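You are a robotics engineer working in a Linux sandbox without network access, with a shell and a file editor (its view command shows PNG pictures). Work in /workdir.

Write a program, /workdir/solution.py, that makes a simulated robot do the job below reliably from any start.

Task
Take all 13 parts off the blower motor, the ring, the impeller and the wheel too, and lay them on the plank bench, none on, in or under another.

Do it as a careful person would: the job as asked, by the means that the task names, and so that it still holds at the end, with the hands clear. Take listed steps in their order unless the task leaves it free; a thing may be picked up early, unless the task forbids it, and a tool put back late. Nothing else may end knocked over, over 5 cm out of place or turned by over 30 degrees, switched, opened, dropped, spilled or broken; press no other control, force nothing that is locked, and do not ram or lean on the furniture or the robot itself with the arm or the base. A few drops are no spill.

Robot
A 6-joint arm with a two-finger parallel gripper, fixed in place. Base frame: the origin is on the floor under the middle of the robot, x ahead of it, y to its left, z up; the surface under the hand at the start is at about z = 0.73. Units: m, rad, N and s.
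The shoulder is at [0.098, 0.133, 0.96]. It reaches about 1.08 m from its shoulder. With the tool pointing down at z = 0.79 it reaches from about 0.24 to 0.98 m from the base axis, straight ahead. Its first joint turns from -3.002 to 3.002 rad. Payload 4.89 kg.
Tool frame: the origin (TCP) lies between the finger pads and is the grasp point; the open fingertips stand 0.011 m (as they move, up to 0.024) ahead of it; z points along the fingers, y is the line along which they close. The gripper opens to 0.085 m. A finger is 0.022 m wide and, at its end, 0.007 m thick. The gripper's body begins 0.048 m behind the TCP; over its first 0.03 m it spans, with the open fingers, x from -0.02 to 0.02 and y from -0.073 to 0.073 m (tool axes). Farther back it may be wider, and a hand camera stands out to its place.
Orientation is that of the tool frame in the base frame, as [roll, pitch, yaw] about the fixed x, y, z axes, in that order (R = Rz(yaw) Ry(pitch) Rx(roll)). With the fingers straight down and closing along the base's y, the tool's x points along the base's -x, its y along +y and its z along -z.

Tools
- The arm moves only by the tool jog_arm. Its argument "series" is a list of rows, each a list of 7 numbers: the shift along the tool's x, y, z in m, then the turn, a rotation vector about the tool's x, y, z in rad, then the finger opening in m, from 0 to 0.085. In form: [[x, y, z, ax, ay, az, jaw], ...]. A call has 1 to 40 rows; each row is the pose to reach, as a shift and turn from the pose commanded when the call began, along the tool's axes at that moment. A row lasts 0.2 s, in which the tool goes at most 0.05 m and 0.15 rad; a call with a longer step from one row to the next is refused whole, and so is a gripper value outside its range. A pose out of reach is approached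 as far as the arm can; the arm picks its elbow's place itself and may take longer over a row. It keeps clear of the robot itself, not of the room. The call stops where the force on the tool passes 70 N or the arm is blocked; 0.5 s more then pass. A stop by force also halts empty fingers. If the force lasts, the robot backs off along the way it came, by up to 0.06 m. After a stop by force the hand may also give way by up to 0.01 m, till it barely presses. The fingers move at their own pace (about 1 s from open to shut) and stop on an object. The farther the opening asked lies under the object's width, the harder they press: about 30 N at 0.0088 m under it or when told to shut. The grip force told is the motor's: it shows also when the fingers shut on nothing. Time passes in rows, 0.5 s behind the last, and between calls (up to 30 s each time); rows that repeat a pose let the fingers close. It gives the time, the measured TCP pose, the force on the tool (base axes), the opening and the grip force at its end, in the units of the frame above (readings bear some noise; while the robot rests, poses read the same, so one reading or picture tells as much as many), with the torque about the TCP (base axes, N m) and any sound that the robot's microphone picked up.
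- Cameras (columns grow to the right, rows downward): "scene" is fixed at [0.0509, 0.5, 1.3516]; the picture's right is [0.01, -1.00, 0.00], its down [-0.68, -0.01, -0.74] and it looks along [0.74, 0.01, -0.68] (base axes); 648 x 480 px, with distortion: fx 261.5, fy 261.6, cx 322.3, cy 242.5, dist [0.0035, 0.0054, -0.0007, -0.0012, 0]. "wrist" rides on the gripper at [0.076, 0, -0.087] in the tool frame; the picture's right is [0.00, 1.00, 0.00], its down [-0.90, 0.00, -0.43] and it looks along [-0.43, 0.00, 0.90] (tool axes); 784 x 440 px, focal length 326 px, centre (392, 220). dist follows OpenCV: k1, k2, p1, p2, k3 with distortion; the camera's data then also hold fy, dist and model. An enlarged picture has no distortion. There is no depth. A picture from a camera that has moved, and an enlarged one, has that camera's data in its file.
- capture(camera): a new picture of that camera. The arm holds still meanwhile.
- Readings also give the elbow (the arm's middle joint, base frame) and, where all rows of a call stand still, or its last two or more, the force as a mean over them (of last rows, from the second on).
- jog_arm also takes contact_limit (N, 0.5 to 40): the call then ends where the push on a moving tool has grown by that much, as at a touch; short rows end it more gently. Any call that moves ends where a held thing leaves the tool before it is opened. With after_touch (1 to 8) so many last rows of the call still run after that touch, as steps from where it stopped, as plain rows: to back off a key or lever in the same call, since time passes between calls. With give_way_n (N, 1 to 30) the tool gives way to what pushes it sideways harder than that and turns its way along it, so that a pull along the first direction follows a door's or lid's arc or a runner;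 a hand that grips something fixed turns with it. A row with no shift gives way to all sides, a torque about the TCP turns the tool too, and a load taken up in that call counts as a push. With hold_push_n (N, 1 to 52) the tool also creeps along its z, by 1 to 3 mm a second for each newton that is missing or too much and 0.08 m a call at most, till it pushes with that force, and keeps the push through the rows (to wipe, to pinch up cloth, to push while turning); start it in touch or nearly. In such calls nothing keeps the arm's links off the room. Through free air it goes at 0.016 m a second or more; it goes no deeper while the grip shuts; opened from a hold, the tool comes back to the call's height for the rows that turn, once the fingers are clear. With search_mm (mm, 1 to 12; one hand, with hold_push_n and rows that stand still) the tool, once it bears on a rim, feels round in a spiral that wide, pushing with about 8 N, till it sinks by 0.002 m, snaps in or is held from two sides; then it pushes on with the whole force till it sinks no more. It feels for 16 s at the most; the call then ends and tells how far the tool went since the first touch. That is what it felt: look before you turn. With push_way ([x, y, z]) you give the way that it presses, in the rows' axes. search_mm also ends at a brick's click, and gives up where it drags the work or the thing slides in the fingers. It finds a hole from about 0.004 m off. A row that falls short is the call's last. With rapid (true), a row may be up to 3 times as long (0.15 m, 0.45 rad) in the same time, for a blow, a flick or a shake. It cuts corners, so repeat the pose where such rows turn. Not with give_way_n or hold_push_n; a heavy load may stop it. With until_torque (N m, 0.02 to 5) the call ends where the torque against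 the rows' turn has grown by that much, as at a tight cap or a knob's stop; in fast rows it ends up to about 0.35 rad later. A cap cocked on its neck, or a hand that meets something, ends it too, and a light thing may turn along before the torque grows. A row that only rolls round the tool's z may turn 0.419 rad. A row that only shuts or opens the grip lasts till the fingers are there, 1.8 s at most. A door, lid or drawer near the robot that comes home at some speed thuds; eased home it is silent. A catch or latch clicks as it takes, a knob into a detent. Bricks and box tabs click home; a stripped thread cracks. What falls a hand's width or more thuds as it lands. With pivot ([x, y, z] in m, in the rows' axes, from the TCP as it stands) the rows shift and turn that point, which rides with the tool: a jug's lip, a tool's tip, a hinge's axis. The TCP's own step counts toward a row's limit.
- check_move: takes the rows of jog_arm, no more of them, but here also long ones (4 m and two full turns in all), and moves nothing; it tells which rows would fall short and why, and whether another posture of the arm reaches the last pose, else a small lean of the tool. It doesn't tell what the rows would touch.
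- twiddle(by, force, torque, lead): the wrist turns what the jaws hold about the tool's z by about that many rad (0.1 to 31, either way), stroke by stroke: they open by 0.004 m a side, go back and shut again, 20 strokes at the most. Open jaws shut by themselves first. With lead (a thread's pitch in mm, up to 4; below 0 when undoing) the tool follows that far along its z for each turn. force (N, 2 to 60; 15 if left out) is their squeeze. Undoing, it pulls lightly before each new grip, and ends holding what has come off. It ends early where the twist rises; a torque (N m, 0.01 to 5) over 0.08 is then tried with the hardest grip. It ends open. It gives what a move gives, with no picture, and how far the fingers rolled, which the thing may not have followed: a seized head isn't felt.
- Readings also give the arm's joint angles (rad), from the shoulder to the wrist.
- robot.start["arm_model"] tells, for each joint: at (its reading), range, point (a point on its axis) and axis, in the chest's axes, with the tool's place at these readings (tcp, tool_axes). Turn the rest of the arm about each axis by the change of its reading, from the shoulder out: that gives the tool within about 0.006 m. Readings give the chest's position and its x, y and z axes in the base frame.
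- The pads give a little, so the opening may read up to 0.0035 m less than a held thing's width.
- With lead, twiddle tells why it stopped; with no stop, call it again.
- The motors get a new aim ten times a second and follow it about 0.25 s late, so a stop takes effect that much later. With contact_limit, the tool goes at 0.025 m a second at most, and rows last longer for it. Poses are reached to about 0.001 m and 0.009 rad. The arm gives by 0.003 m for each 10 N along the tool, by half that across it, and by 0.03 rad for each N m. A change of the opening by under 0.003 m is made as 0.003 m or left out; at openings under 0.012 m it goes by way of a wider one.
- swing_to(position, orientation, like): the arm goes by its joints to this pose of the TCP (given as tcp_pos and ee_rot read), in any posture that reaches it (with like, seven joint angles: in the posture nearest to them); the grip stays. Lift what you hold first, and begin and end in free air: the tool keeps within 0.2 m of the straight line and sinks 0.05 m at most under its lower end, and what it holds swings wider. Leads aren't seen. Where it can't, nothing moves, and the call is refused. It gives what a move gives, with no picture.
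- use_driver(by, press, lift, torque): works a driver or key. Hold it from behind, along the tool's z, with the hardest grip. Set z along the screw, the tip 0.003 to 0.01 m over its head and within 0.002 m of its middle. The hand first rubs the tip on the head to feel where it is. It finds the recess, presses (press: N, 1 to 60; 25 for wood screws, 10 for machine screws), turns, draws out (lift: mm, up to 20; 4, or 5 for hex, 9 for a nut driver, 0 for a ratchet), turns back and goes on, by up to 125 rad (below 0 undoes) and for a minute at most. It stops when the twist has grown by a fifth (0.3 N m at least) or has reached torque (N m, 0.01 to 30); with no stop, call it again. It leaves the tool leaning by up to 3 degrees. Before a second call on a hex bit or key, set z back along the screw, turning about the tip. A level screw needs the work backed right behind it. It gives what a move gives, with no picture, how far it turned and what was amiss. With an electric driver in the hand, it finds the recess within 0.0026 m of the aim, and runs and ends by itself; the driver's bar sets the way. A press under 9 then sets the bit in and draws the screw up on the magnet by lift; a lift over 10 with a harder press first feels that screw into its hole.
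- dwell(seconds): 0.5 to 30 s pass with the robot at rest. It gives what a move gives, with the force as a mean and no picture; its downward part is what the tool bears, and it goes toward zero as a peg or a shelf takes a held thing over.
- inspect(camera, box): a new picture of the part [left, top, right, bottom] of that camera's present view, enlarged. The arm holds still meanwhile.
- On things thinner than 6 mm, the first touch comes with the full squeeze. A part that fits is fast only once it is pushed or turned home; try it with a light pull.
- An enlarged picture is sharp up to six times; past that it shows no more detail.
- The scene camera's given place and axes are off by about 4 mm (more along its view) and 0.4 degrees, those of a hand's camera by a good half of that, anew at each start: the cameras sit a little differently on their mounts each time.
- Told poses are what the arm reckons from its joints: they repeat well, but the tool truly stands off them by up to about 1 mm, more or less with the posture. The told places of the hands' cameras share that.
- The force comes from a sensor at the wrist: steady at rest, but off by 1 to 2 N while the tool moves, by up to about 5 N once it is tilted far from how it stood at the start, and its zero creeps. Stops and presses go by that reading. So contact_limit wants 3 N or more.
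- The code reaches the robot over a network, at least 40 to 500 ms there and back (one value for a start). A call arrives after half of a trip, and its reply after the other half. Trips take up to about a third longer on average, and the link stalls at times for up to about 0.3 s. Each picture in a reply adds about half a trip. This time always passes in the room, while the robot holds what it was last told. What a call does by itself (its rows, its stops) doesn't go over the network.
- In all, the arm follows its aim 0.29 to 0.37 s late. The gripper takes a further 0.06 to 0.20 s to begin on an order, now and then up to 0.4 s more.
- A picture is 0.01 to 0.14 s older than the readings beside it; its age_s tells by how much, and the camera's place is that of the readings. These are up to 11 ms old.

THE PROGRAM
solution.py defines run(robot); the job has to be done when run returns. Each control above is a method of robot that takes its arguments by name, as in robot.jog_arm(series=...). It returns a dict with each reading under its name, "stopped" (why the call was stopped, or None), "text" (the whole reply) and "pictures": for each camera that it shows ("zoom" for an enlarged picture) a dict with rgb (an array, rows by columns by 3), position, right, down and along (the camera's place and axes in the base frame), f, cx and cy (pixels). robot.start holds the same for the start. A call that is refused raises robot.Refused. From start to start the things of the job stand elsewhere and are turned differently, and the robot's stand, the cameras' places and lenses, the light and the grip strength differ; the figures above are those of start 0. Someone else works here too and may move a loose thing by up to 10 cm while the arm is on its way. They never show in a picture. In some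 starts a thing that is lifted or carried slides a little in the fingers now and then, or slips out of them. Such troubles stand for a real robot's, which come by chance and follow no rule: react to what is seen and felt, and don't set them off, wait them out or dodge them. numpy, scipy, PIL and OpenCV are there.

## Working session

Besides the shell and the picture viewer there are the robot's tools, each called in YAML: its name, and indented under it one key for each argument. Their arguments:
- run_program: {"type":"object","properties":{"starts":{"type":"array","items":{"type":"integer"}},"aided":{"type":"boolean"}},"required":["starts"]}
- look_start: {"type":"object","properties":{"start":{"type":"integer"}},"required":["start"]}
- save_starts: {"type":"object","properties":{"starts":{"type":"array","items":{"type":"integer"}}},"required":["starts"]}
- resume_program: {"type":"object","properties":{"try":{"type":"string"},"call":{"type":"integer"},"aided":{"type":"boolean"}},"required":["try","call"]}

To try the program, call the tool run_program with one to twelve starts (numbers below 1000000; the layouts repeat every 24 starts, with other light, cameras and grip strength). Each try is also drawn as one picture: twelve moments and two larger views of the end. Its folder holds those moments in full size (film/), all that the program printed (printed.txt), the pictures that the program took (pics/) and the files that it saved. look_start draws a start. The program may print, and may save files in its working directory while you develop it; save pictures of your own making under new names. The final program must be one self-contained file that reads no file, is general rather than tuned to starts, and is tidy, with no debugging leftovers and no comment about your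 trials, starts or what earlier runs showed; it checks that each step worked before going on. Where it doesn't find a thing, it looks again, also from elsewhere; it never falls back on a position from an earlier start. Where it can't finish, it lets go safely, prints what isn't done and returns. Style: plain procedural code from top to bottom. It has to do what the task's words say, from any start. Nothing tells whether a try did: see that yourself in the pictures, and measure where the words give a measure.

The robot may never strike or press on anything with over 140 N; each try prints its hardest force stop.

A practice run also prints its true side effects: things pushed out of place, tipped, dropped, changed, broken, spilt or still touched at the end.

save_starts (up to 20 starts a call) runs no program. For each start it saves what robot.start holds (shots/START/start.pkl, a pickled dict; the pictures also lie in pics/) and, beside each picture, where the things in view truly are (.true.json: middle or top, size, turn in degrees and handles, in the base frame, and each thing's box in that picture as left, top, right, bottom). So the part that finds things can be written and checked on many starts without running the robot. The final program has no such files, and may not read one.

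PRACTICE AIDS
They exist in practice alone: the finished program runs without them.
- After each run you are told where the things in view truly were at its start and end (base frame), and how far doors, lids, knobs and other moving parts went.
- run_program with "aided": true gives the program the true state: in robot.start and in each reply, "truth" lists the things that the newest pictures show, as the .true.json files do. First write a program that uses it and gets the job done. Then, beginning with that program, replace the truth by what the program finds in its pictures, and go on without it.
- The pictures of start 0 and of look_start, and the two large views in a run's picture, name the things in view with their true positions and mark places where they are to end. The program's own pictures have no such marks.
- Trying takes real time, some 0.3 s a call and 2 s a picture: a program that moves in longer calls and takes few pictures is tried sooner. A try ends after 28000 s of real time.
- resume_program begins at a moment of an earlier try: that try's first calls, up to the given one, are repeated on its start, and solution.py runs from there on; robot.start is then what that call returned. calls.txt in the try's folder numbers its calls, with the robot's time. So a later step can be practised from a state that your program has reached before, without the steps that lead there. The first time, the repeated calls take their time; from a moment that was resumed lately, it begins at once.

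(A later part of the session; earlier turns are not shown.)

View /workdir/pics/m0.png

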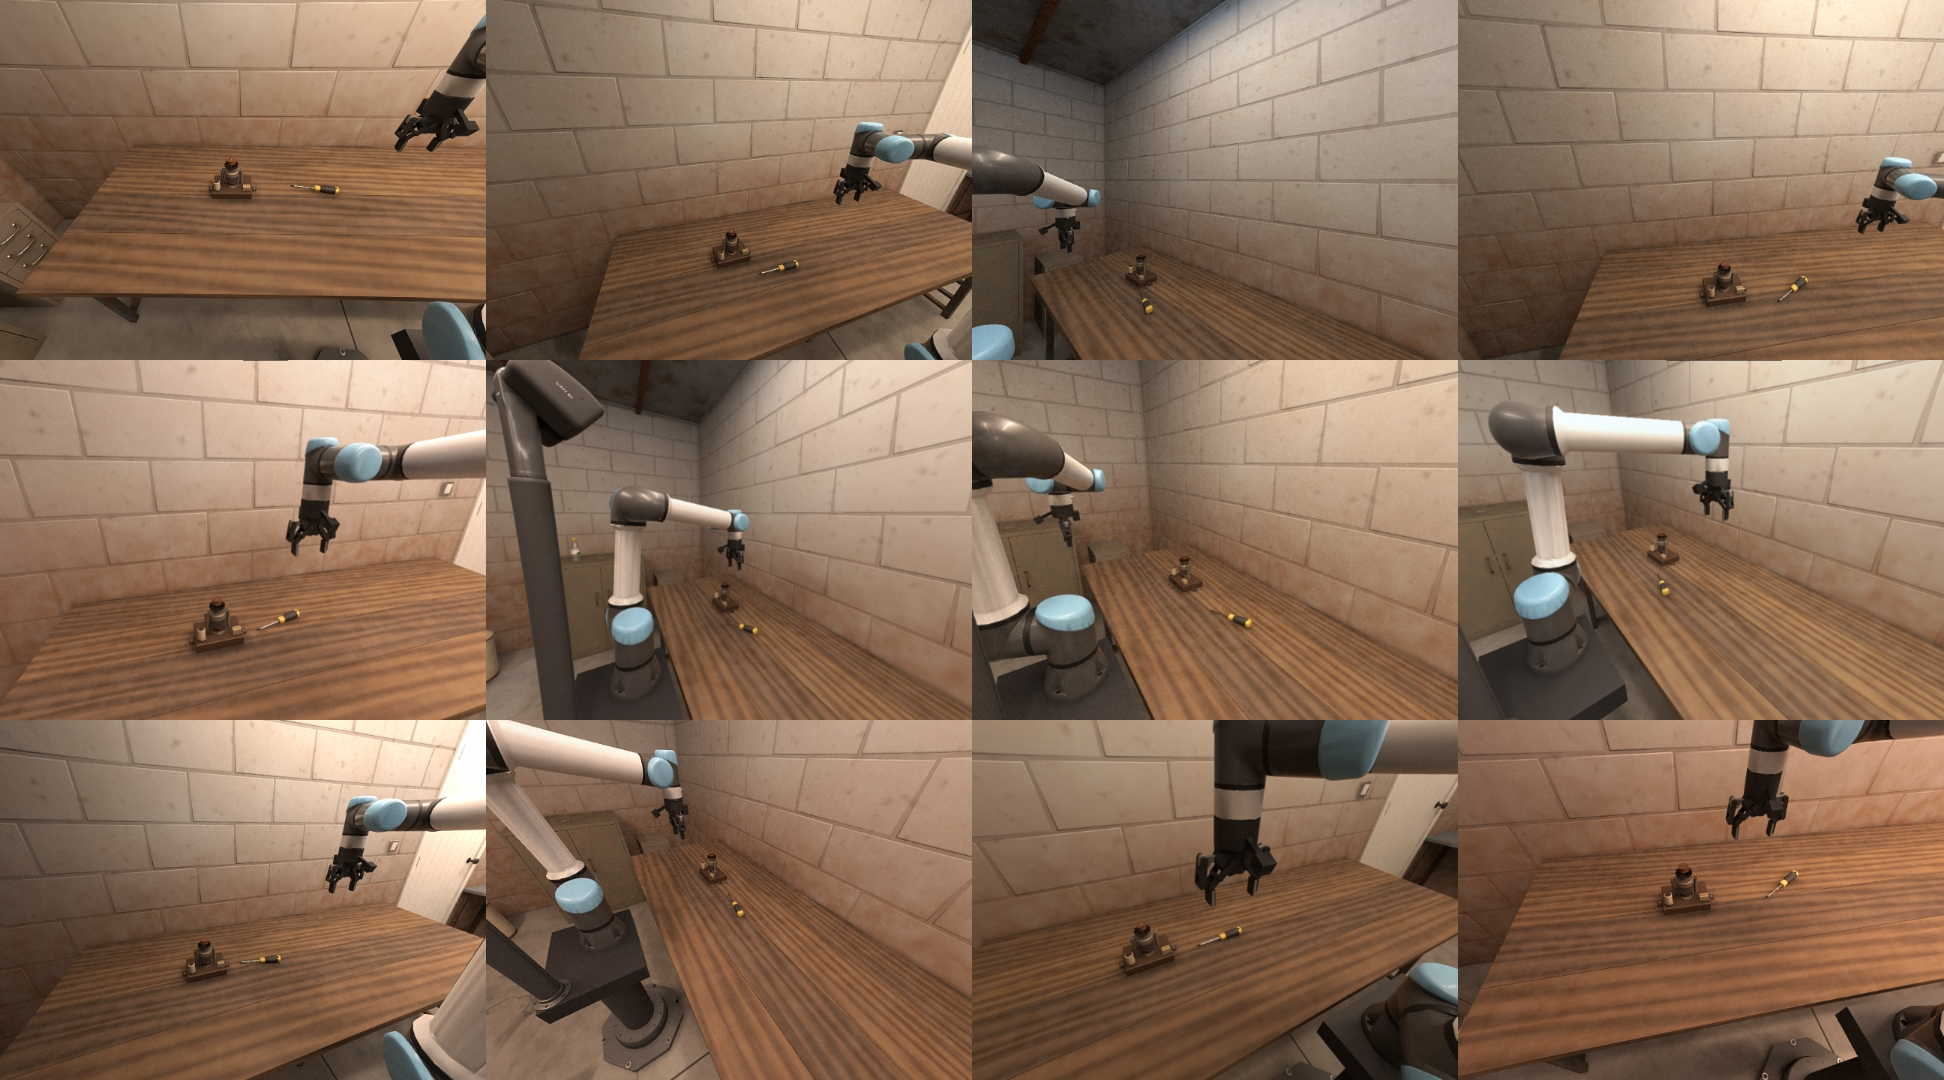

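```bash
mkdir -p /workdir/dev; cd /workdir; cat > dev/base.py <<'E'
import numpy as np, cv2, pickle, time
from scipy.spatial.transform import Rotation as Rot

S = {}

def note(r):
    S['r'] = r
    S['p'] = np.array(r['tcp_pos'], float)
    S['R'] = Rot.from_euler('xyz', r['ee_rot']).as_matrix()
    return r

def down(yaw=0.0, lean=0.0):
    """fingers down; yaw 0: camera toward the robot (-x). lean>0: fingers point to the camera's side"""
    R0 = np.diag([-1.0, 1.0, -1.0])
    return Rot.from_euler('z', yaw).as_matrix() @ R0 @ Rot.from_euler('y', lean).as_matrix()

def rows_to(p, R, jaw, step=0.045, turn=0.14):
    d = S['R'].T @ (np.asarray(p, float) - S['p'])
    w = Rot.from_matrix(S['R'].T @ R).as_rotvec()
    n = int(max(1, np.ceil(np.linalg.norm(d) / step), np.ceil(np.linalg.norm(w) / turn)))
    return [[*(d * k / n).tolist(), *(w * k / n).tolist(), float(jaw)] for k in range(1, n + 1)]

def go(robot, p, R=None, jaw=None, step=0.045, turn=0.14, hold=0, **kw):
    R = S['R'] if R is None else R
    if jaw is not None: S['jaw'] = jaw
    while True:
        rows = rows_to(p, R, S['jaw'], step, turn)
        rows += [rows[-1]] * hold
        r = note(robot.jog_arm(series=rows[:40], **kw))
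        if len(rows) <= 40 or r['stopped']: return r

def show(tag, r):
    print('---', tag, '|', r['text'].replace('\n', ' | '))

def brief(tag, r):
    print(tag, 't', r['time_s'], 'p', r['tcp_pos'], 'rot', r['ee_rot'], 'F', r['wrist_force'], 'T', r['wrist_torque'], 'w', r['grip_width'], 'gf', r['grip_force'], 'stop', r['stopped'])

def truth(r):
    return {t['name']: t for t in r.get('truth', [])} if not isinstance(r.get('truth'), dict) else {t['name']: t for t in r['truth']['things']}

def look_pose(target, dist, yaw, pitch):
    """camera looks at target from dist, with heading yaw and pitch below the horizontal"""
    lean = np.radians(pitch) - np.radians(64.5)
    R = down(yaw, lean)
    along = R @ np.array([-0.4305, 0, 0.9026])
    cam = np.asarray(target) - along * dist
    return cam - R @ np.array([0.076, 0, -0.087]), R
E
cat > dev/e1.py <<'E'
def run(robot):
    r = note(robot.start); S['jaw'] = 0.085
    print(r.get('truth'))
    T = truth(r)
    m = np.array(T['round stator']['centre'])
    go(robot, [m[0]-0.05, m[1], 1.05], down())
    for yaw, pitch, dist, dz in [(0, 90, 0.2, 0.05), (0, 60, 0.22, 0.0), (0, 35, 0.25, 0.0), (1.2, 40, 0.25, 0.0), (-1.2, 40, 0.25, 0), (-1.57, 70, 0.22, 0.02), (1.57, 70, 0.22, 0.02)]:
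        p, R = look_pose(m + [0, 0, dz], dist, yaw, pitch)
        go(robot, [S['p'][0], S['p'][1], 1.03])
        go(robot, [p[0], p[1], 1.03], R)
        r = go(robot, p, R)
        show('at', r); print(list(r.keys()), list(r['pictures'].keys()))
        r = robot.capture(camera='wrist')
        print([ (n, t.get('centre'), t['size']) for n, t in truth(r).items()])
        r = robot.inspect(camera='wrist', box=[242, 90, 542, 350])
        print({k: (v if k != 'rgb' else v.shape) for k, v in r['pictures']['zoom'].items()})
E
cat dev/base.py dev/e1.py > solution.py
```

```text
(no output)
```

run_program:
  starts: [9]
  aided: true

```text
start 9: the program ran to its end; ended at 44 s after 36 calls; force stops 0; side effects: none; picture: runs/004_start9/film.png
truly, at the start (base frame, m): plank bench top [0.65, -0.19, 0.73], turned -90.0 degrees; burnt wire ring middle [0.68, 0.3, 0.777], turned -90.0 degrees; round stator middle [0.68, 0.3, 0.805], turned -90.0 degrees; aluminium end bell middle [0.68, 0.3, 0.841], turned -90.0 degrees; bell screw middle [0.68, 0.26, 0.842], turned -90.0 degrees; black impeller middle [0.68, 0.3, 0.872], turned -90.0 degrees; rusty belt wheel middle [0.68, 0.3, 0.887], turned -90.0 degrees; old white capacitor middle [0.646, 0.362, 0.787], turned -90.0 degrees; beige connector block middle [0.644, 0.238, 0.776], turned -90.0 degrees; cross screwdriver middle [0.641, -0.022, 0.745], turned 78.0 degrees
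truly, at the end (base frame, m): plank bench top [0.65, -0.19, 0.73], turned -90.0 degrees; round stator middle [0.68, 0.3, 0.805], turned -90.0 degrees; cage rotor middle [0.68, 0.3, 0.837], turned -90.0 degrees; aluminium end bell middle [0.68, 0.3, 0.841], turned -90.0 degrees; bell screw middle [0.68, 0.34, 0.842], turned -90.0 degrees; bell screw middle [0.68, 0.26, 0.842], turned -90.0 degrees; black impeller middle [0.68, 0.3, 0.872], turned -90.0 degrees; rusty belt wheel middle [0.68, 0.3, 0.887], turned -90.0 degrees; old white capacitor middle [0.646, 0.362, 0.787], turned -90.0 degrees; beige connector block middle [0.644, 0.238, 0.776], turned -90.0 degrees; cross screwdriver middle [0.641, -0.022, 0.745], turned 78.0 degrees
), ('aluminium end bell', [0.68, 0.3, 0.841], [0.095, 0.062, 0.032]), ('bell screw', [0.68, 0.34, 0.842], [0.011, 0.011, 0.015]), ('black impeller', [0.68, 0.3, 0.872], [0.056, 0.056, 0.014]), ('rusty belt wheel', [0.68, 0.3, 0.887], [0.034, 0.034, 0.016]), ('old white capacitor', [0.646, 0.362, 0.787], [0.026, 0.026, 0.044]), ('beige connector block', [0.644, 0.238, 0.776], [0.03, 0.018, 0.022]), ('cross screwdriver', [0.641, -0.022, 0.745], [0.204, 0.034, 0.031])]
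{'position': array([0.6793, 0.3751, 1.0322]), 'right': array([ 1.    , -0.0045,  0.0021]), 'down': array([-0.0049, -0.9412,  0.338 ]), 'along': array([ 6.000e-04, -3.380e-01, -9.412e-01]), 'f': 551.9, 'cx': 392.0, 'cy': 220.0, 'age_s': 0.019, 'rgb': (440, 784, 3)}
--- at | time_s: 42.8 | tcp_pos: [0.6808, 0.2992, 1.0303] | ee_rot: [-3.138, -0.094, 0.337] | wrist_force: [0.0, 0.0, -0.1] | wrist_torque: [-0.01, 0.03, 0.01] | grip_width: 0.0852 | grip_force: 0.1 | joint angles: [0.25, 0.414, 0.0, 1.381, 1.888, 1.56, 3.056] | elbow: [0.2239, 0.0489, 1.3489] | out of reach, approached as far as the arm can: row 1 (row 1: joint 6 at its end (1 is at the shoulder); short by 0.006 m and 0.14 rad) | joints allow a turn about the tool's z of: [0.0, -6.109] | chest position: [0.0002, 0.0, 0.9602] | chest axes: [[1.0, 0.0, 0.0], [0.0, 1.0, 0.0], [0.0, 0.0, 1.0]]
['stopped', 'text', 'time_s', 'tcp_pos', 'ee_rot', 'wrist_force', 'wrist_torque', 'grip_width', 'grip_force', 'joint angles', 'elbow', 'out of reach, approached as far as the arm can', "joints allow a turn about the tool's z of", 'chest position', 'chest axes', 'truth', 'pictures'] []
[('plank bench', None, [2.16, 0.78]), ('round stator', [0.68, 0.3, 0.805], [0.058, 0.058, 0.04]), ('cage rotor', [0.68, 0.3, 0.837], [0.032, 0.032, 0.12]), ('aluminium end bell', [0.68, 0.3, 0.841], [0.095, 0.062, 0.032]), ('bell screw', [0.68, 0.26, 0.842], [0.011, 0.011, 0.015]), ('black impeller', [0.68, 0.3, 0.872], [0.056, 0.056, 0.014]), ('rusty belt wheel', [0.68, 0.3, 0.887], [0.034, 0.034, 0.016]), ('old white capacitor', [0.646, 0.362, 0.787], [0.026, 0.026, 0.044]), ('beige connector block', [0.644, 0.238, 0.776], [0.03, 0.018, 0.022]), ('cross screwdriver', [0.641, -0.022, 0.745], [0.204, 0.034, 0.031])]
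{'position': array([0.7437, 0.3215, 1.1242]), 'right': array([ 0.3304, -0.9439, -0.0033]), 'down': array([-0.8866, -0.3115,  0.342 ]), 'along': array([-0.3238, -0.1101, -0.9397]), 'f': 551.9, 'cx': 392.0, 'cy': 220.0, 'age_s': 0.026, 'rgb': (440, 784, 3)}
```

```bash
cd /workdir; ls runs/004_start9 runs/004_start9/pics; cat runs/004_start9/calls.txt | cut -c1-200 | head -12; cut -c1-700 runs/004_start9/printed.txt | grep -- '---'; cat > mont.py <<'E'
import sys,cv2,numpy as np
out=sys.argv[1]; cols=int(sys.argv[2]); sc=float(sys.argv[3]); fs=sys.argv[4:]
ims=[cv2.imread(f) for f in fs]
h=int(max(i.shape[0] for i in ims)*sc); w=int(max(i.shape[1] for i in ims)*sc)
o=[]
for i,f in zip(ims,fs):
    i=cv2.resize(i,None,fx=sc,fy=sc,interpolation=cv2.INTER_AREA if sc<1 else cv2.INTER_CUBIC)[:h,:w]
    c=np.zeros((h,w,3),np.uint8); c[:i.shape[0],:i.shape[1]]=i
    cv2.putText(c,f.replace('runs/','').replace('pics/','').replace('.png','')[-32:],(4,14),0,0.45,(0,255,255),1)
    o.append(c)
while len(o)%cols:o.append(o[0]*0)
cv2.imwrite(out,np.vstack([np.hstack(o[r:r+cols]) for r in range(0,len(o),cols)]))
E
python3 mont.py pics/a.png 2 1 $(ls runs/004_start9/pics/*zoom*.png | head -6)
```

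```text
runs/004_start9:
calls.txt
film
film.png
pics
printed.txt
solution.py

runs/004_start9/pics:
000_scene.json
000_scene.png
000_wrist.json
000_wrist.png
006_wrist.json
006_wrist.png
007_zoom.json
007_zoom.png
012_wrist.json
012_wrist.png
013_zoom.json
013_zoom.png
018_wrist.json
018_wrist.png
019_zoom.json
019_zoom.png
024_wrist.json
024_wrist.png
025_zoom.json
025_zoom.png
030_wrist.json
030_wrist.png
031_zoom.json
031_zoom.png
036_wrist.json
036_wrist.png
037_zoom.json
037_zoom.png
042_wrist.json
042_wrist.png
043_zoom.json
043_zoom.png
1 1.8 s jog_arm
2 2.9 s jog_arm
3 4.6 s jog_arm
4 5.9 s jog_arm
5 6.1 s capture
6 6.4 s inspect
7 7.9 s jog_arm
8 9.6 s jog_arm
9 11.1 s jog_arm
10 11.3 s capture
11 11.7 s inspect
12 13.3 s jog_arm
--- at | time_s: 5.9 | tcp_pos: [0.7114, 0.3001, 0.9448] | ee_rot: [3.136, -0.45, -3.14] | wrist_force: [0.2, 1.4, 0.0] | wrist_torque: [-0.16, -0.02, 0.11] | grip_width: 0.0852 | grip_force: 0.1 | joint angles: [0.211, 0.859, 0.0, 0.796, 1.211, 1.475, 0.188] | elbow: [0.3729, 0.074, 1.2382] | joints allow a turn about the tool's z of: [2.793, -3.142] | chest position: [0.0002, 0.0, 0.9602] | chest axes: [[1.0, 0.0, 0.0], [0.0, 1.0, 0.0], [0.0, 0.0, 1.0]]
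--- at | time_s: 11.1 | tcp_pos: [0.6519, 0.2996, 0.9147] | ee_rot: [3.14, 0.077, -3.14] | wrist_force: [0.0, -0.3, 0.2] | wrist_torque: [0.02, 0.01, 0.02] | grip_width: 0.0852 | grip_force: 0.1 | joint angles: [0.272, 0.466, 0.0, 1.614, 2.154, 1.588, 0.271] | elbow: [0.242, 0.058, 1.34] | joints allow a turn about the tool's z of: [2.793, -3.316] | chest position: [0.0002, 0.0, 0.9602] | chest axes: [[1.0, 0.0, 0.0], [0.0, 1.0, 0.0], [0.0, 0.0, 1.0]]
--- at | time_s: 16.6 | tcp_pos: [0.5848, 0.2997, 0.91] | ee_rot: [-3.142, 0.522, -3.138] | wrist_force: [-0.6, -1.1, 0.9] | wrist_torque: [0.14, 0.03, 0.08] | grip_width: 0.0852 | grip_force: 0.1 | joint angles: [0.367, 0.319, 0.0, 2.087, 2.901, 1.749, 0.319] | elbow: [0.1821, 0.0538, 1.363] | joints allow a turn about the tool's z of: [2.618, -3.316] | chest position: [0.0002, 0.0, 0.9602] | chest axes: [[1.0, 0.0, 0.0], [0.0, 1.0, 0.0], [0.0, 0.0, 1.0]]
--- at | time_s: 22.9 | tcp_pos: [0.6481, 0.2201, 0.9178] | ee_rot: [3.138, 0.422, -1.94] | wrist_force: [0.3, -0.1, 0.5] | wrist_torque: [0.02, 0.07, 0.04] | grip_width: 0.0852 | grip_force: 0.1 | joint angles: [-0.012, 0.337, 0.0, 1.885, 2.375, 1.176, -1.182] | elbow: [0.2011, 0.005, 1.3611] | joints allow a turn about the tool's z of: [4.189, -1.745] | chest position: [0.0002, 0.0, 0.9602] | chest axes: [[1.0, 0.0, 0.0], [0.0, 1.0, 0.0], [0.0, 0.0, 1.0]]
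--- at | time_s: 31.0 | tcp_pos: [0.6489, 0.3811, 0.9189] | ee_rot: [3.141, 0.426, 1.941] | wrist_force: [-0.8, -0.5, 0.6] | wrist_torque: [0.07, -0.09, 0.05] | grip_width: 0.0852 | grip_force: 0.2 | joint angles: [0.524, 0.646, 0.0, 1.328, 1.902, 1.991, 1.74] | elbow: [0.2782, 0.1341, 1.3002] | joints allow a turn about the tool's z of: [1.222, -4.712] | chest position: [0.0002, 0.0, 0.9602] | chest axes: [[1.0, 0.0, 0.0], [0.0, 1.0, 0.0], [0.0, 0.0, 1.0]]
--- at | time_s: 36.5 | tcp_pos: [0.6793, 0.3082, 0.9379] | ee_rot: [-3.141, -0.1, 1.567] | wrist_force: [0.1, -0.3, -0.1] | wrist_torque: [0.06, 0.02, 0.04] | grip_width: 0.0852 | grip_force: 0.0 | joint angles: [0.232, 0.511, 0.0, 1.464, 1.998, 1.475, 1.808] | elbow: [0.261, 0.0552, 1.331] | joints allow a turn about the tool's z of: [1.222, -4.712] | chest position: [0.0002, 0.0, 0.9602] | chest axes: [[1.0, 0.0, 0.0], [0.0, 1.0, 0.0], [0.0, 0.0, 1.0]]
--- at | time_s: 42.8 | tcp_pos: [0.6808, 0.2992, 1.0303] | ee_rot: [-3.138, -0.094, 0.337] | wrist_force: [0.0, 0.0, -0.1] | wrist_torque: [-0.01, 0.03, 0.01] | grip_width: 0.0852 | grip_force: 0.1 | joint angles: [0.25, 0.414, 0.0, 1.381, 1.888, 1.56, 3.056] | elbow: [0.2239, 0.0489, 1.3489] | out of reach, approached as far as the arm can: row 1 (row 1: joint 6 at its end (1 is at the shoulder); short by 0.006 m and 0.14 rad) | joints allow a turn about the tool's z of: [0.0, -6.109] | chest position: [0.0002, 0.0, 0.9602] | chest axes: [[1.0, 0.0, 0.0], [0.0, 1.0, 0.0], [0.0, 0.0, 1.0]]
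```

View /workdir/pics/a.png

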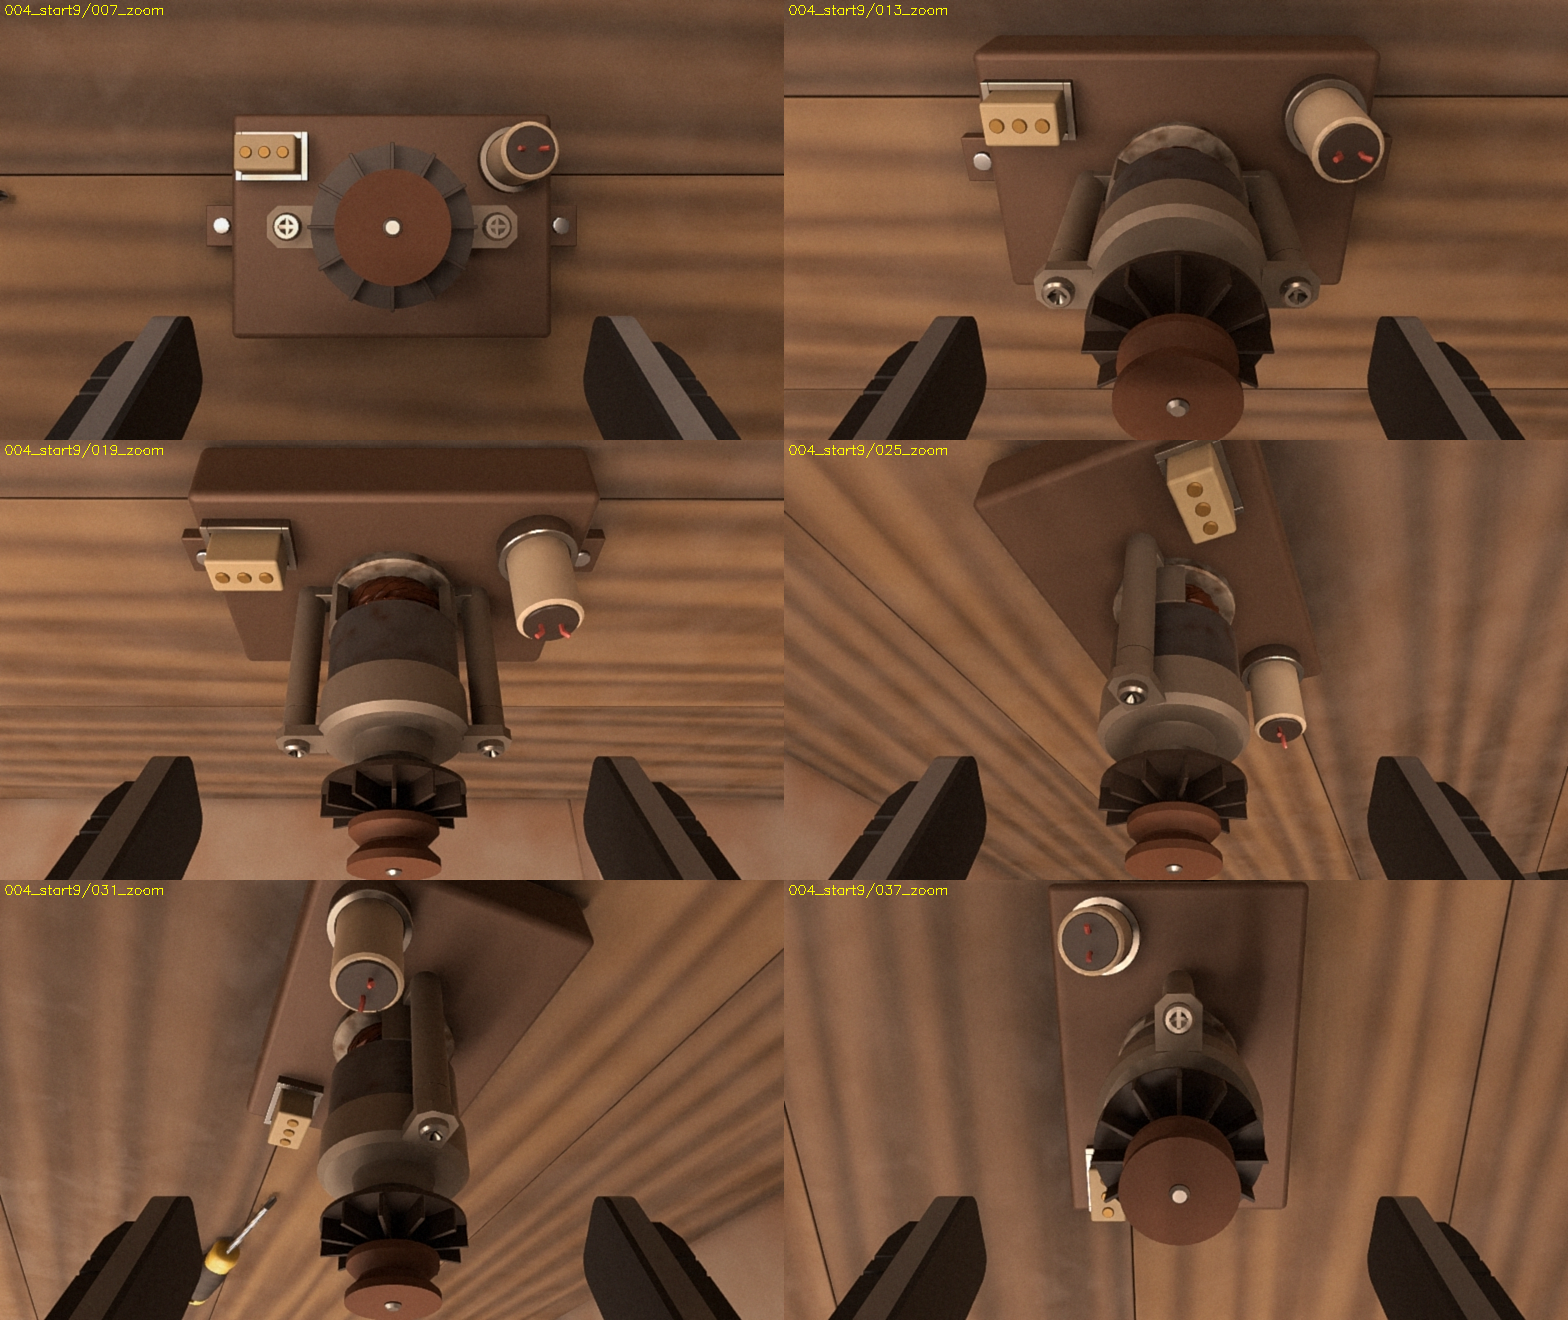

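```bash
cd /workdir; cat >> dev/base.py <<'E'

def tip_ahead(w):
    return 0.011 + np.sqrt(0.0575**2 - (0.037 - (0.085 - w) / 2)**2) - 0.044

def jaw(robot, w):
    S['jaw'] = w
    return note(robot.jog_arm(series=[[0, 0, 0, 0, 0, 0, float(w)]]))

def peek(robot, target, yaw=0, pitch=90, dist=0.2, half=110):
    p, R = look_pose(target, dist, yaw, pitch)
    go(robot, [S['p'][0], S['p'][1], max(0.97, S['p'][2])])
    go(robot, [p[0], p[1], max(0.97, p[2])], R)
    go(robot, p, R, jaw=0.085)
    r = robot.inspect(camera='wrist', box=[392 - half, 220 - int(half * .56), 392 + half, 220 + int(half * .56)])
    print('SEE', [(n['name'], n.get('centre'), n['size'], n.get('foot_top_z'), n.get('tilt')) for n in r.get('truth', [])])
    return r

def pull_off(robot, xy, ztip, width, yaw, lift, spot, zfoot, opening=None):
    R = down(yaw)
    opening = min(0.085, width + 0.02) if opening is None else opening
    z = ztip + tip_ahead(width)
    go(robot, [S['p'][0], S['p'][1], 0.97])
    go(robot, [xy[0], xy[1], 0.97], R, jaw=opening)
    brief('down', go(robot, [xy[0], xy[1], z], R, step=0.02))
    brief('grip', jaw(robot, 0.0))
    for dz in lift:
        brief('lift %.3f' % dz, go(robot, [xy[0], xy[1], z + dz], R, step=0.004))
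    go(robot, [xy[0], xy[1], max(1.0, z + lift[-1])], R)
    r = robot.capture(camera='wrist')
    print('SEE', [(n['name'], n.get('centre'), n['size'], n.get('foot_top_z'), n.get('tilt')) for n in r.get('truth', [])])
    go(robot, [spot[0], spot[1], S['p'][2]], R)
    go(robot, [spot[0], spot[1], z - zfoot + 0.73 + 0.01], R)
    brief('touch', go(robot, [spot[0], spot[1], z - zfoot + 0.73 - 0.005], R, step=0.002, contact_limit=4))
    brief('open', jaw(robot, opening))
    go(robot, [spot[0], spot[1], 0.97], R)
E
cat > dev/e2.py <<'E'
def run(robot):
    r = note(robot.start); S['jaw'] = 0.085
    m = np.array([0.68, 0.3, 0])
    pull_off(robot, m, 0.881, 0.034, 0, [0.002, 0.006, 0.012, 0.025], (0.50, 0.45), 0.879)
    peek(robot, m + [0, 0, 0.87], pitch=60)
    pull_off(robot, m, 0.864, 0.056, 0, [0.002, 0.006, 0.012, 0.04], (0.50, 0.33), 0.865)
    peek(robot, m + [0, 0, 0.86], pitch=60)
    peek(robot, m + [0, -0.04, 0.85], pitch=35, half=66)
    pull_off(robot, m + [-0.034, 0.062, 0], 0.79, 0.026, -0.6, [0.002, 0.006, 0.012, 0.03], (0.50, 0.21), 0.765, 0.04)
    pull_off(robot, m + [-0.036, -0.062, 0], 0.774, 0.018, np.pi/2, [0.002, 0.006, 0.012, 0.03], (0.50, 0.11), 0.765, 0.032)
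    peek(robot, m + [0, 0, 0.8], pitch=70, half=200)
E
cat dev/base.py dev/e2.py > solution.py
```

```text
(no output)
```

run_program:
  starts: [9]
  aided: true

```text
start 9: the program ran to its end; ended at 117 s after 76 calls; force stops 0; side effects: none; picture: runs/005_start9/film.png
truly, at the start (base frame, m): plank bench top [0.65, -0.19, 0.73], turned -90.0 degrees; burnt wire ring middle [0.68, 0.3, 0.777], turned -90.0 degrees; round stator middle [0.68, 0.3, 0.805], turned -90.0 degrees; aluminium end bell middle [0.68, 0.3, 0.841], turned -90.0 degrees; bell screw middle [0.68, 0.26, 0.842], turned -90.0 degrees; black impeller middle [0.68, 0.3, 0.872], turned -90.0 degrees; rusty belt wheel middle [0.68, 0.3, 0.887], turned -90.0 degrees; old white capacitor middle [0.646, 0.362, 0.787], turned -90.0 degrees; beige connector block middle [0.644, 0.238, 0.776], turned -90.0 degrees; cross screwdriver middle [0.641, -0.022, 0.745], turned 78.0 degrees
truly, at the end (base frame, m): plank bench top [0.65, -0.19, 0.73], turned -90.0 degrees; round stator middle [0.68, 0.3, 0.805], turned -90.0 degrees; cage rotor middle [0.68, 0.3, 0.837], turned -90.0 degrees; aluminium end bell middle [0.68, 0.3, 0.841], turned -90.0 degrees; bell screw middle [0.68, 0.34, 0.842], turned -90.0 degrees; bell screw middle [0.68, 0.26, 0.842], turned -90.0 degrees; black impeller middle [0.499, 0.33, 0.737], turned -90.0 degrees; rusty belt wheel middle [0.5, 0.451, 0.738], turned -90.0 degrees; old white capacitor middle [0.5, 0.209, 0.752], turned -91.0 degrees; beige connector block middle [0.5, 0.11, 0.741], turned -90.0 degrees; cross screwdriver middle [0.641, -0.022, 0.745], turned 78.0 degrees
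38, 0.8036] rot [-3.14, -0.004, -1.569] F [-0.9, -2.6, -1.2] T [-0.15, -0.05, 0.06] w 0.018 gf 25.7 stop None
lift 0.012 t 97.3 p [0.644, 0.2383, 0.8109] rot [-3.138, -0.002, -1.571] F [-0.4, 0.2, -0.8] T [-0.01, -0.03, -0.01] w 0.018 gf 25.7 stop None
lift 0.030 t 99.2 p [0.6442, 0.2383, 0.8285] rot [3.138, 0.004, -1.571] F [-0.4, 0.3, -0.9] T [-0.05, -0.05, 0.03] w 0.018 gf 26.3 stop None
SEE [('plank bench', None, [2.16, 0.78], None, None), ('round stator', [0.68, 0.3, 0.805], [0.058, 0.058, 0.04], [0.785, 0.825], 0), ('cage rotor', [0.68, 0.3, 0.837], [0.032, 0.032, 0.12], [0.777, 0.897], 0), ('aluminium end bell', [0.68, 0.3, 0.841], [0.095, 0.062, 0.032], [0.825, 0.857], 0), ('bell screw', [0.68, 0.26, 0.842], [0.011, 0.011, 0.015], [0.835, 0.85], 0), ('black impeller', [0.499, 0.33, 0.737], [0.056, 0.056, 0.014], [0.73, 0.744], 0), ('rusty belt wheel', [0.5, 0.451, 0.738], [0.034, 0.034, 0.016], [0.73, 0.746], 0), ('old white capacitor', [0.5, 0.209, 0.752], [0.026, 0.026, 0.044], [0.73, 0.774], 0), ('beige connector block', [0.643, 0.238, 0.978], [0.03, 0.018, 0.022], [0.967, 0.989], 0), ('cross screwdriver', [0.641, -0.022, 0.745], [0.204, 0.034, 0.031], [0.73, 0.761], 0)]
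touch t 107.5 p [0.5004, 0.1095, 0.7631] rot [-3.138, -0.003, -1.571] F [-0.3, 0.1, 0.4] T [-0.02, -0.03, 0.02] w 0.018 gf 25.7 stop stopped in row 8: the force on the tool changed by as much as was asked; the commanded pose now lies on the row's line, as far along as the tool got
open t 109.0 p [0.5004, 0.1095, 0.7631] rot [-3.138, -0.003, -1.571] F [-0.2, 0.2, 0.0] T [-0.02, -0.03, 0.03] w 0.032 gf 0.0 stop None
SEE [('plank bench', None, [2.16, 0.78], None, None), ('round stator', [0.68, 0.3, 0.805], [0.058, 0.058, 0.04], [0.785, 0.825], 0), ('cage rotor', [0.68, 0.3, 0.837], [0.032, 0.032, 0.12], [0.777, 0.897], 0), ('aluminium end bell', [0.68, 0.3, 0.841], [0.095, 0.062, 0.032], [0.825, 0.857], 0), ('bell screw', [0.68, 0.34, 0.842], [0.011, 0.011, 0.015], [0.835, 0.85], 0), ('bell screw', [0.68, 0.26, 0.842], [0.011, 0.011, 0.015], [0.835, 0.85], 0), ('black impeller', [0.499, 0.33, 0.737], [0.056, 0.056, 0.014], [0.73, 0.744], 0), ('rusty belt wheel', [0.5, 0.451, 0.738], [0.034, 0.034, 0.016], [0.73, 0.746], 0), ('old white capacitor', [0.5, 0.209, 0.752], [0.026, 0.026, 0.044], [0.73, 0.774], 0), ('beige connector block', [0.5, 0.11, 0.741], [0.03, 0.018, 0.022], [0.73, 0.752], 0), ('cross screwdriver', [0.641, -0.022, 0.745], [0.204, 0.034, 0.031], [0.73, 0.761], 0)]
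```

```bash
cd /workdir; grep -v SEE runs/005_start9/printed.txt | cut -c1-175; python3 mont.py pics/a.png 2 1 $(ls runs/005_start9/pics/*zoom*.png | head -6)
```

```text
down t 5.2 p [0.68, 0.2998, 0.904] rot [3.142, 0.0, 3.142] F [-0.1, -0.1, 0.4] T [0.02, -0.01, 0.02] w 0.0544 gf 0.0 stop None
grip t 6.9 p [0.68, 0.2998, 0.904] rot [3.142, 0.002, 3.142] F [0.1, 0.0, 0.5] T [0.01, 0.03, 0.03] w 0.034 gf 25.7 stop None
lift 0.002 t 8.0 p [0.6799, 0.3, 0.9049] rot [-3.14, 0.0, 3.142] F [0.3, -0.2, -4.2] T [0.04, 0.0, 0.03] w 0.034 gf 25.4 stop None
lift 0.006 t 9.3 p [0.6799, 0.2998, 0.9121] rot [3.142, 0.002, 3.142] F [0.2, -0.1, -1.0] T [0.04, 0.04, 0.0] w 0.034 gf 25.7 stop None
lift 0.012 t 10.5 p [0.6801, 0.3, 0.9166] rot [3.142, 0.002, 3.142] F [0.0, -0.1, -0.4] T [0.03, 0.02, -0.01] w 0.0344 gf 0.1 stop None
lift 0.025 t 12.2 p [0.6803, 0.2999, 0.9287] rot [3.138, -0.007, 3.142] F [0.0, 0.0, -1.2] T [0.01, 0.02, 0.0] w 0.034 gf 25.9 stop None
touch t 19.2 p [0.5002, 0.4509, 0.7661] rot [3.138, 0.002, 3.141] F [0.2, 0.1, 1.1] T [0.0, -0.03, 0.03] w 0.034 gf 25.3 stop stopped in row 3: the force on the tool changed b
open t 20.7 p [0.5002, 0.4509, 0.7662] rot [3.138, 0.002, 3.141] F [-0.1, 0.1, 0.1] T [-0.01, -0.01, 0.02] w 0.054 gf 0.1 stop None
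down t 32.4 p [0.68, 0.3002, 0.8844] rot [3.141, 0.0, 3.141] F [-0.1, -0.2, 0.3] T [0.03, 0.0, 0.04] w 0.076 gf 0.1 stop None
grip t 34.7 p [0.68, 0.3002, 0.8844] rot [3.14, 0.0, 3.141] F [0.0, -0.2, 0.2] T [0.03, 0.02, 0.03] w 0.056 gf 25.8 stop None
lift 0.002 t 35.8 p [0.6799, 0.3002, 0.8845] rot [3.141, -0.002, 3.141] F [0.0, -0.1, -2.0] T [0.01, 0.02, 0.03] w 0.056 gf 25.3 stop None
lift 0.006 t 37.1 p [0.6805, 0.2992, 0.8905] rot [3.14, 0.0, 3.141] F [0.1, 0.3, -0.8] T [0.03, 0.0, 0.01] w 0.056 gf 25.5 stop None
lift 0.012 t 38.4 p [0.6796, 0.3, 0.8962] rot [-3.137, -0.003, 3.141] F [-0.1, -0.4, -0.6] T [0.05, -0.02, 0.0] w 0.056 gf 25.4 stop None
lift 0.040 t 40.7 p [0.6801, 0.3005, 0.9241] rot [3.14, 0.001, 3.141] F [-0.2, -0.3, -0.8] T [0.06, -0.03, -0.02] w 0.056 gf 25.7 stop None
touch t 48.4 p [0.4994, 0.33, 0.7499] rot [3.142, 0.0, -3.142] F [-0.3, 0.0, 0.8] T [0.0, -0.05, 0.01] w 0.056 gf 25.8 stop stopped in row 7: the force on the tool changed by 
open t 49.9 p [0.4994, 0.33, 0.7499] rot [3.142, -0.002, -3.142] F [-0.2, 0.0, 0.2] T [0.01, -0.02, 0.02] w 0.076 gf 0.0 stop None
down t 66.5 p [0.6464, 0.3617, 0.8142] rot [3.14, -0.004, 2.541] F [-0.1, 0.1, 0.3] T [-0.01, 0.0, 0.02] w 0.0396 gf 0.1 stop None
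grip t 68.2 p [0.6465, 0.3619, 0.8143] rot [3.14, -0.003, 2.539] F [0.7, 1.2, 0.7] T [0.02, -0.03, 0.01] w 0.0256 gf 25.7 stop None
lift 0.002 t 69.3 p [0.6458, 0.3622, 0.8157] rot [3.14, -0.001, 2.539] F [1.5, -1.3, 0.6] T [-0.09, -0.11, 0.01] w 0.0256 gf 26.0 stop None
lift 0.006 t 70.5 p [0.646, 0.3623, 0.8203] rot [-3.134, -0.002, 2.548] F [0.1, 0.5, -1.1] T [0.0, -0.08, 0.0] w 0.0256 gf 25.6 stop None
lift 0.012 t 71.8 p [0.6454, 0.3611, 0.826] rot [3.138, 0.007, 2.541] F [0.0, 0.3, -1.0] T [-0.05, 0.01, 0.01] w 0.0256 gf 25.8 stop None
lift 0.030 t 73.7 p [0.6458, 0.3622, 0.8439] rot [3.14, -0.002, 2.54] F [0.0, 0.2, -0.8] T [-0.03, -0.01, 0.02] w 0.0256 gf 25.8 stop None
touch t 81.3 p [0.5003, 0.2089, 0.7834] rot [-3.14, -0.002, 2.541] F [0.2, 0.5, 0.8] T [-0.1, 0.01, 0.03] w 0.0256 gf 25.5 stop stopped in row 5: the force on the tool changed
open t 82.5 p [0.5003, 0.2089, 0.7834] rot [-3.14, -0.002, 2.541] F [-0.2, 0.3, 0.4] T [-0.05, -0.01, 0.02] w 0.0404 gf 0.1 stop None
down t 92.3 p [0.6445, 0.2375, 0.7983] rot [-3.141, -0.002, -1.567] F [-0.1, 0.2, 0.1] T [-0.03, -0.01, 0.03] w 0.0324 gf 0.1 stop None
grip t 93.8 p [0.6442, 0.2374, 0.7982] rot [3.14, -0.002, -1.567] F [-0.1, 0.3, 0.2] T [-0.05, 0.04, 0.03] w 0.018 gf 26.4 stop None
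lift 0.002 t 94.9 p [0.644, 0.2375, 0.8005] rot [-3.142, -0.002, -1.574] F [-0.3, 0.2, -0.2] T [-0.02, -0.04, 0.03] w 0.018 gf 25.6 stop None
lift 0.006 t 96.0 p [0.6439, 0.238, 0.8036] rot [-3.14, -0.004, -1.569] F [-0.9, -2.6, -1.2] T [-0.15, -0.05, 0.06] w 0.018 gf 25.7 stop None
lift 0.012 t 97.3 p [0.644, 0.2383, 0.8109] rot [-3.138, -0.002, -1.571] F [-0.4, 0.2, -0.8] T [-0.01, -0.03, -0.01] w 0.018 gf 25.7 stop None
lift 0.030 t 99.2 p [0.6442, 0.2383, 0.8285] rot [3.138, 0.004, -1.571] F [-0.4, 0.3, -0.9] T [-0.05, -0.05, 0.03] w 0.018 gf 26.3 stop None
touch t 107.5 p [0.5004, 0.1095, 0.7631] rot [-3.138, -0.003, -1.571] F [-0.3, 0.1, 0.4] T [-0.02, -0.03, 0.02] w 0.018 gf 25.7 stop stopped in row 8: the force on the tool ch
open t 109.0 p [0.5004, 0.1095, 0.7631] rot [-3.138, -0.003, -1.571] F [-0.2, 0.2, 0.0] T [-0.02, -0.03, 0.03] w 0.032 gf 0.0 stop None
```

View /workdir/pics/a.png

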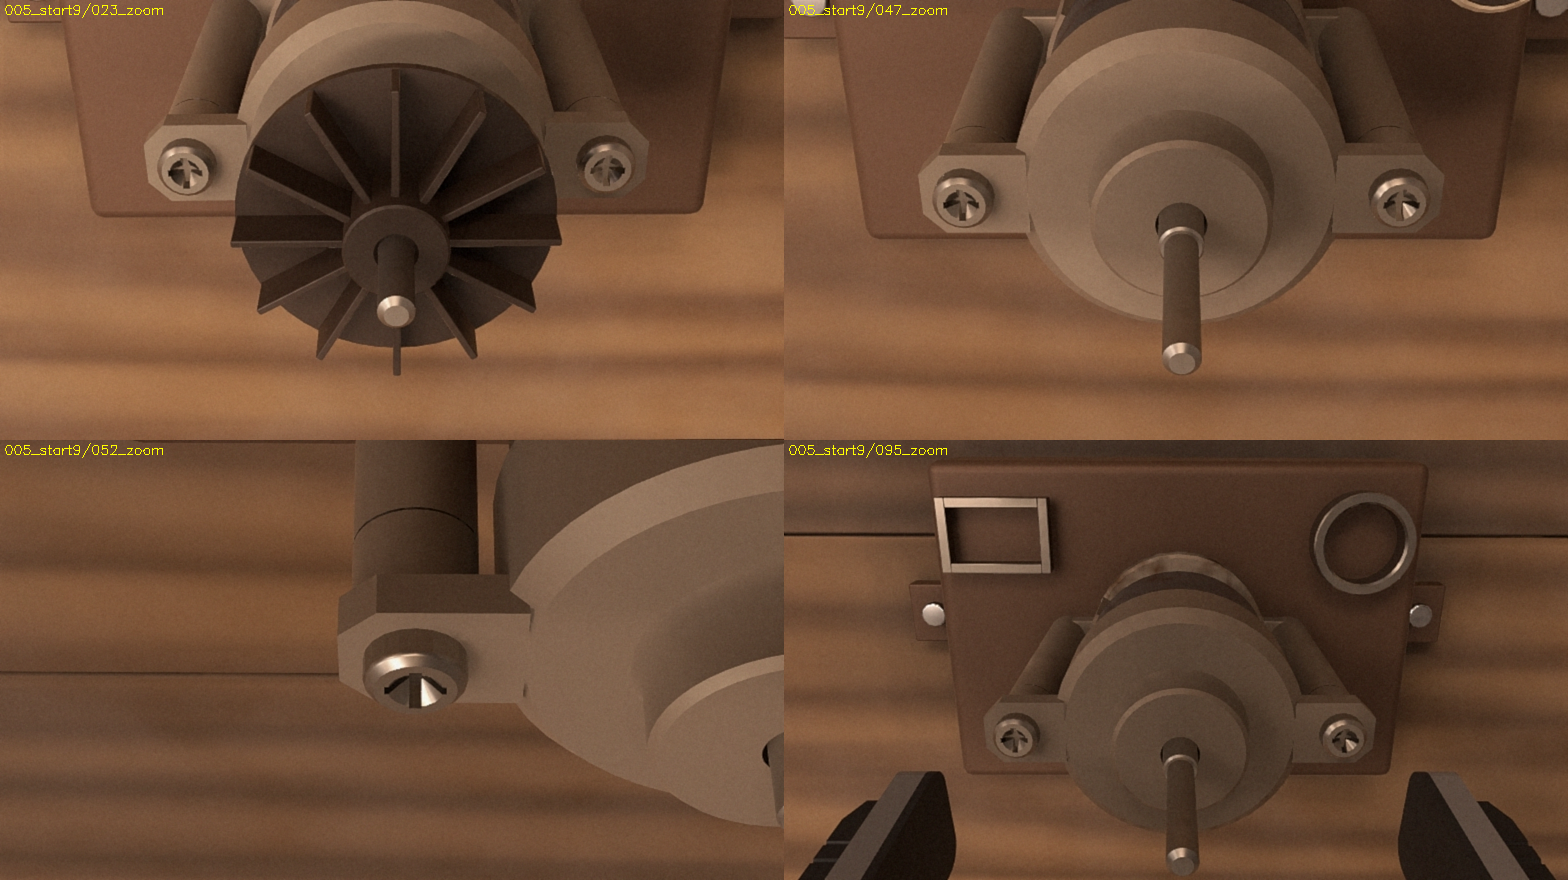

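```bash
cd /workdir; grep SEE runs/005_start9/printed.txt | head -1; tail -3 runs/005_start9/calls.txt; cat > dev/e3.py <<'E'
def run(robot):
    r = note(robot.start); S['jaw'] = 0.085
    m = np.array([0.68, 0.3, 0])
    xy = m + [0, -0.0395, 0]
    R = down(np.pi/2)
    go(robot, [S['p'][0], S['p'][1], 0.97])
    go(robot, [xy[0], xy[1], 0.97], R, jaw=0.004)
    brief('down', go(robot, [xy[0], xy[1], 0.885], R, step=0.02))
    brief('touch head', go(robot, [xy[0], xy[1], 0.86], R, step=0.001, contact_limit=3))
    go(robot, [xy[0], xy[1], 0.885], R, step=0.02)
    jaw(robot, 0.013)
    brief('touch ear', go(robot, [xy[0], xy[1], 0.86], R, step=0.001, contact_limit=3))
    z = S['p'][2]
    go(robot, [xy[0], xy[1], z + 0.0008], R)
    robot.inspect(camera='wrist', box=[292, 220, 492, 380])
    brief('grip', jaw(robot, 0.0))
    robot.inspect(camera='wrist', box=[292, 220, 492, 380])
    r = note(robot.twiddle(by=-1.5, force=60, torque=1.0, lead=-0.8))
    show('tw', r)
    print([(n['name'], n.get('centre'), n.get('yaw'), n.get('foot_top_z'), n.get('tilt')) for n in robot.inspect(camera='wrist', box=[292, 220, 492, 380])['truth'] if 'screw' in n['name']])
    r = note(robot.twiddle(by=-6, force=60, torque=1.0, lead=-0.8))
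    show('tw', r)
    print([(n['name'], n.get('centre'), n.get('yaw'), n.get('foot_top_z'), n.get('tilt')) for n in robot.inspect(camera='wrist', box=[292, 220, 492, 380])['truth'] if 'screw' in n['name']])
    peek(robot, m + [0, -0.04, 0.85], pitch=35, half=66)
E
cat dev/base.py dev/e3.py > solution.py
```

```text
SEE [('plank bench', None, [2.16, 0.78], None, None), ('round stator', [0.68, 0.3, 0.805], [0.058, 0.058, 0.04], [0.785, 0.825], 0), ('cage rotor', [0.68, 0.3, 0.837], [0.032, 0.032, 0.12], [0.777, 0.897], 0), ('aluminium end bell', [0.68, 0.3, 0.841], [0.095, 0.062, 0.032], [0.825, 0.857], 0), ('bell screw', [0.68, 0.34, 0.842], [0.011, 0.011, 0.015], [0.835, 0.85], 0), ('bell screw', [0.68, 0.26, 0.842], [0.011, 0.011, 0.015], [0.835, 0.85], 0), ('black impeller', [0.68, 0.3, 0.872], [0.056, 0.056, 0.014], [0.865, 0.879], 0), ('rusty belt wheel', [0.679, 0.3, 0.972], [0.034, 0.034, 0.016], [0.964, 0.98], 0), ('old white capacitor', [0.646, 0.362, 0.787], [0.026, 0.026, 0.044], [0.765, 0.809], 0), ('beige connector block', [0.644, 0.238, 0.776], [0.03, 0.018, 0.022], [0.765, 0.787], 0), ('cross screwdriver', [0.641, -0.022, 0.745], [0.204, 0.034, 0.031], [0.73, 0.761], 0)]
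74 115.5 s jog_arm
75 116.8 s jog_arm
76 117.0 s inspect
```

resume_program:
  try: "runs/005_start9"
  call: 96
  aided: true

```text
refused: call: 1 to 76 in that try
```

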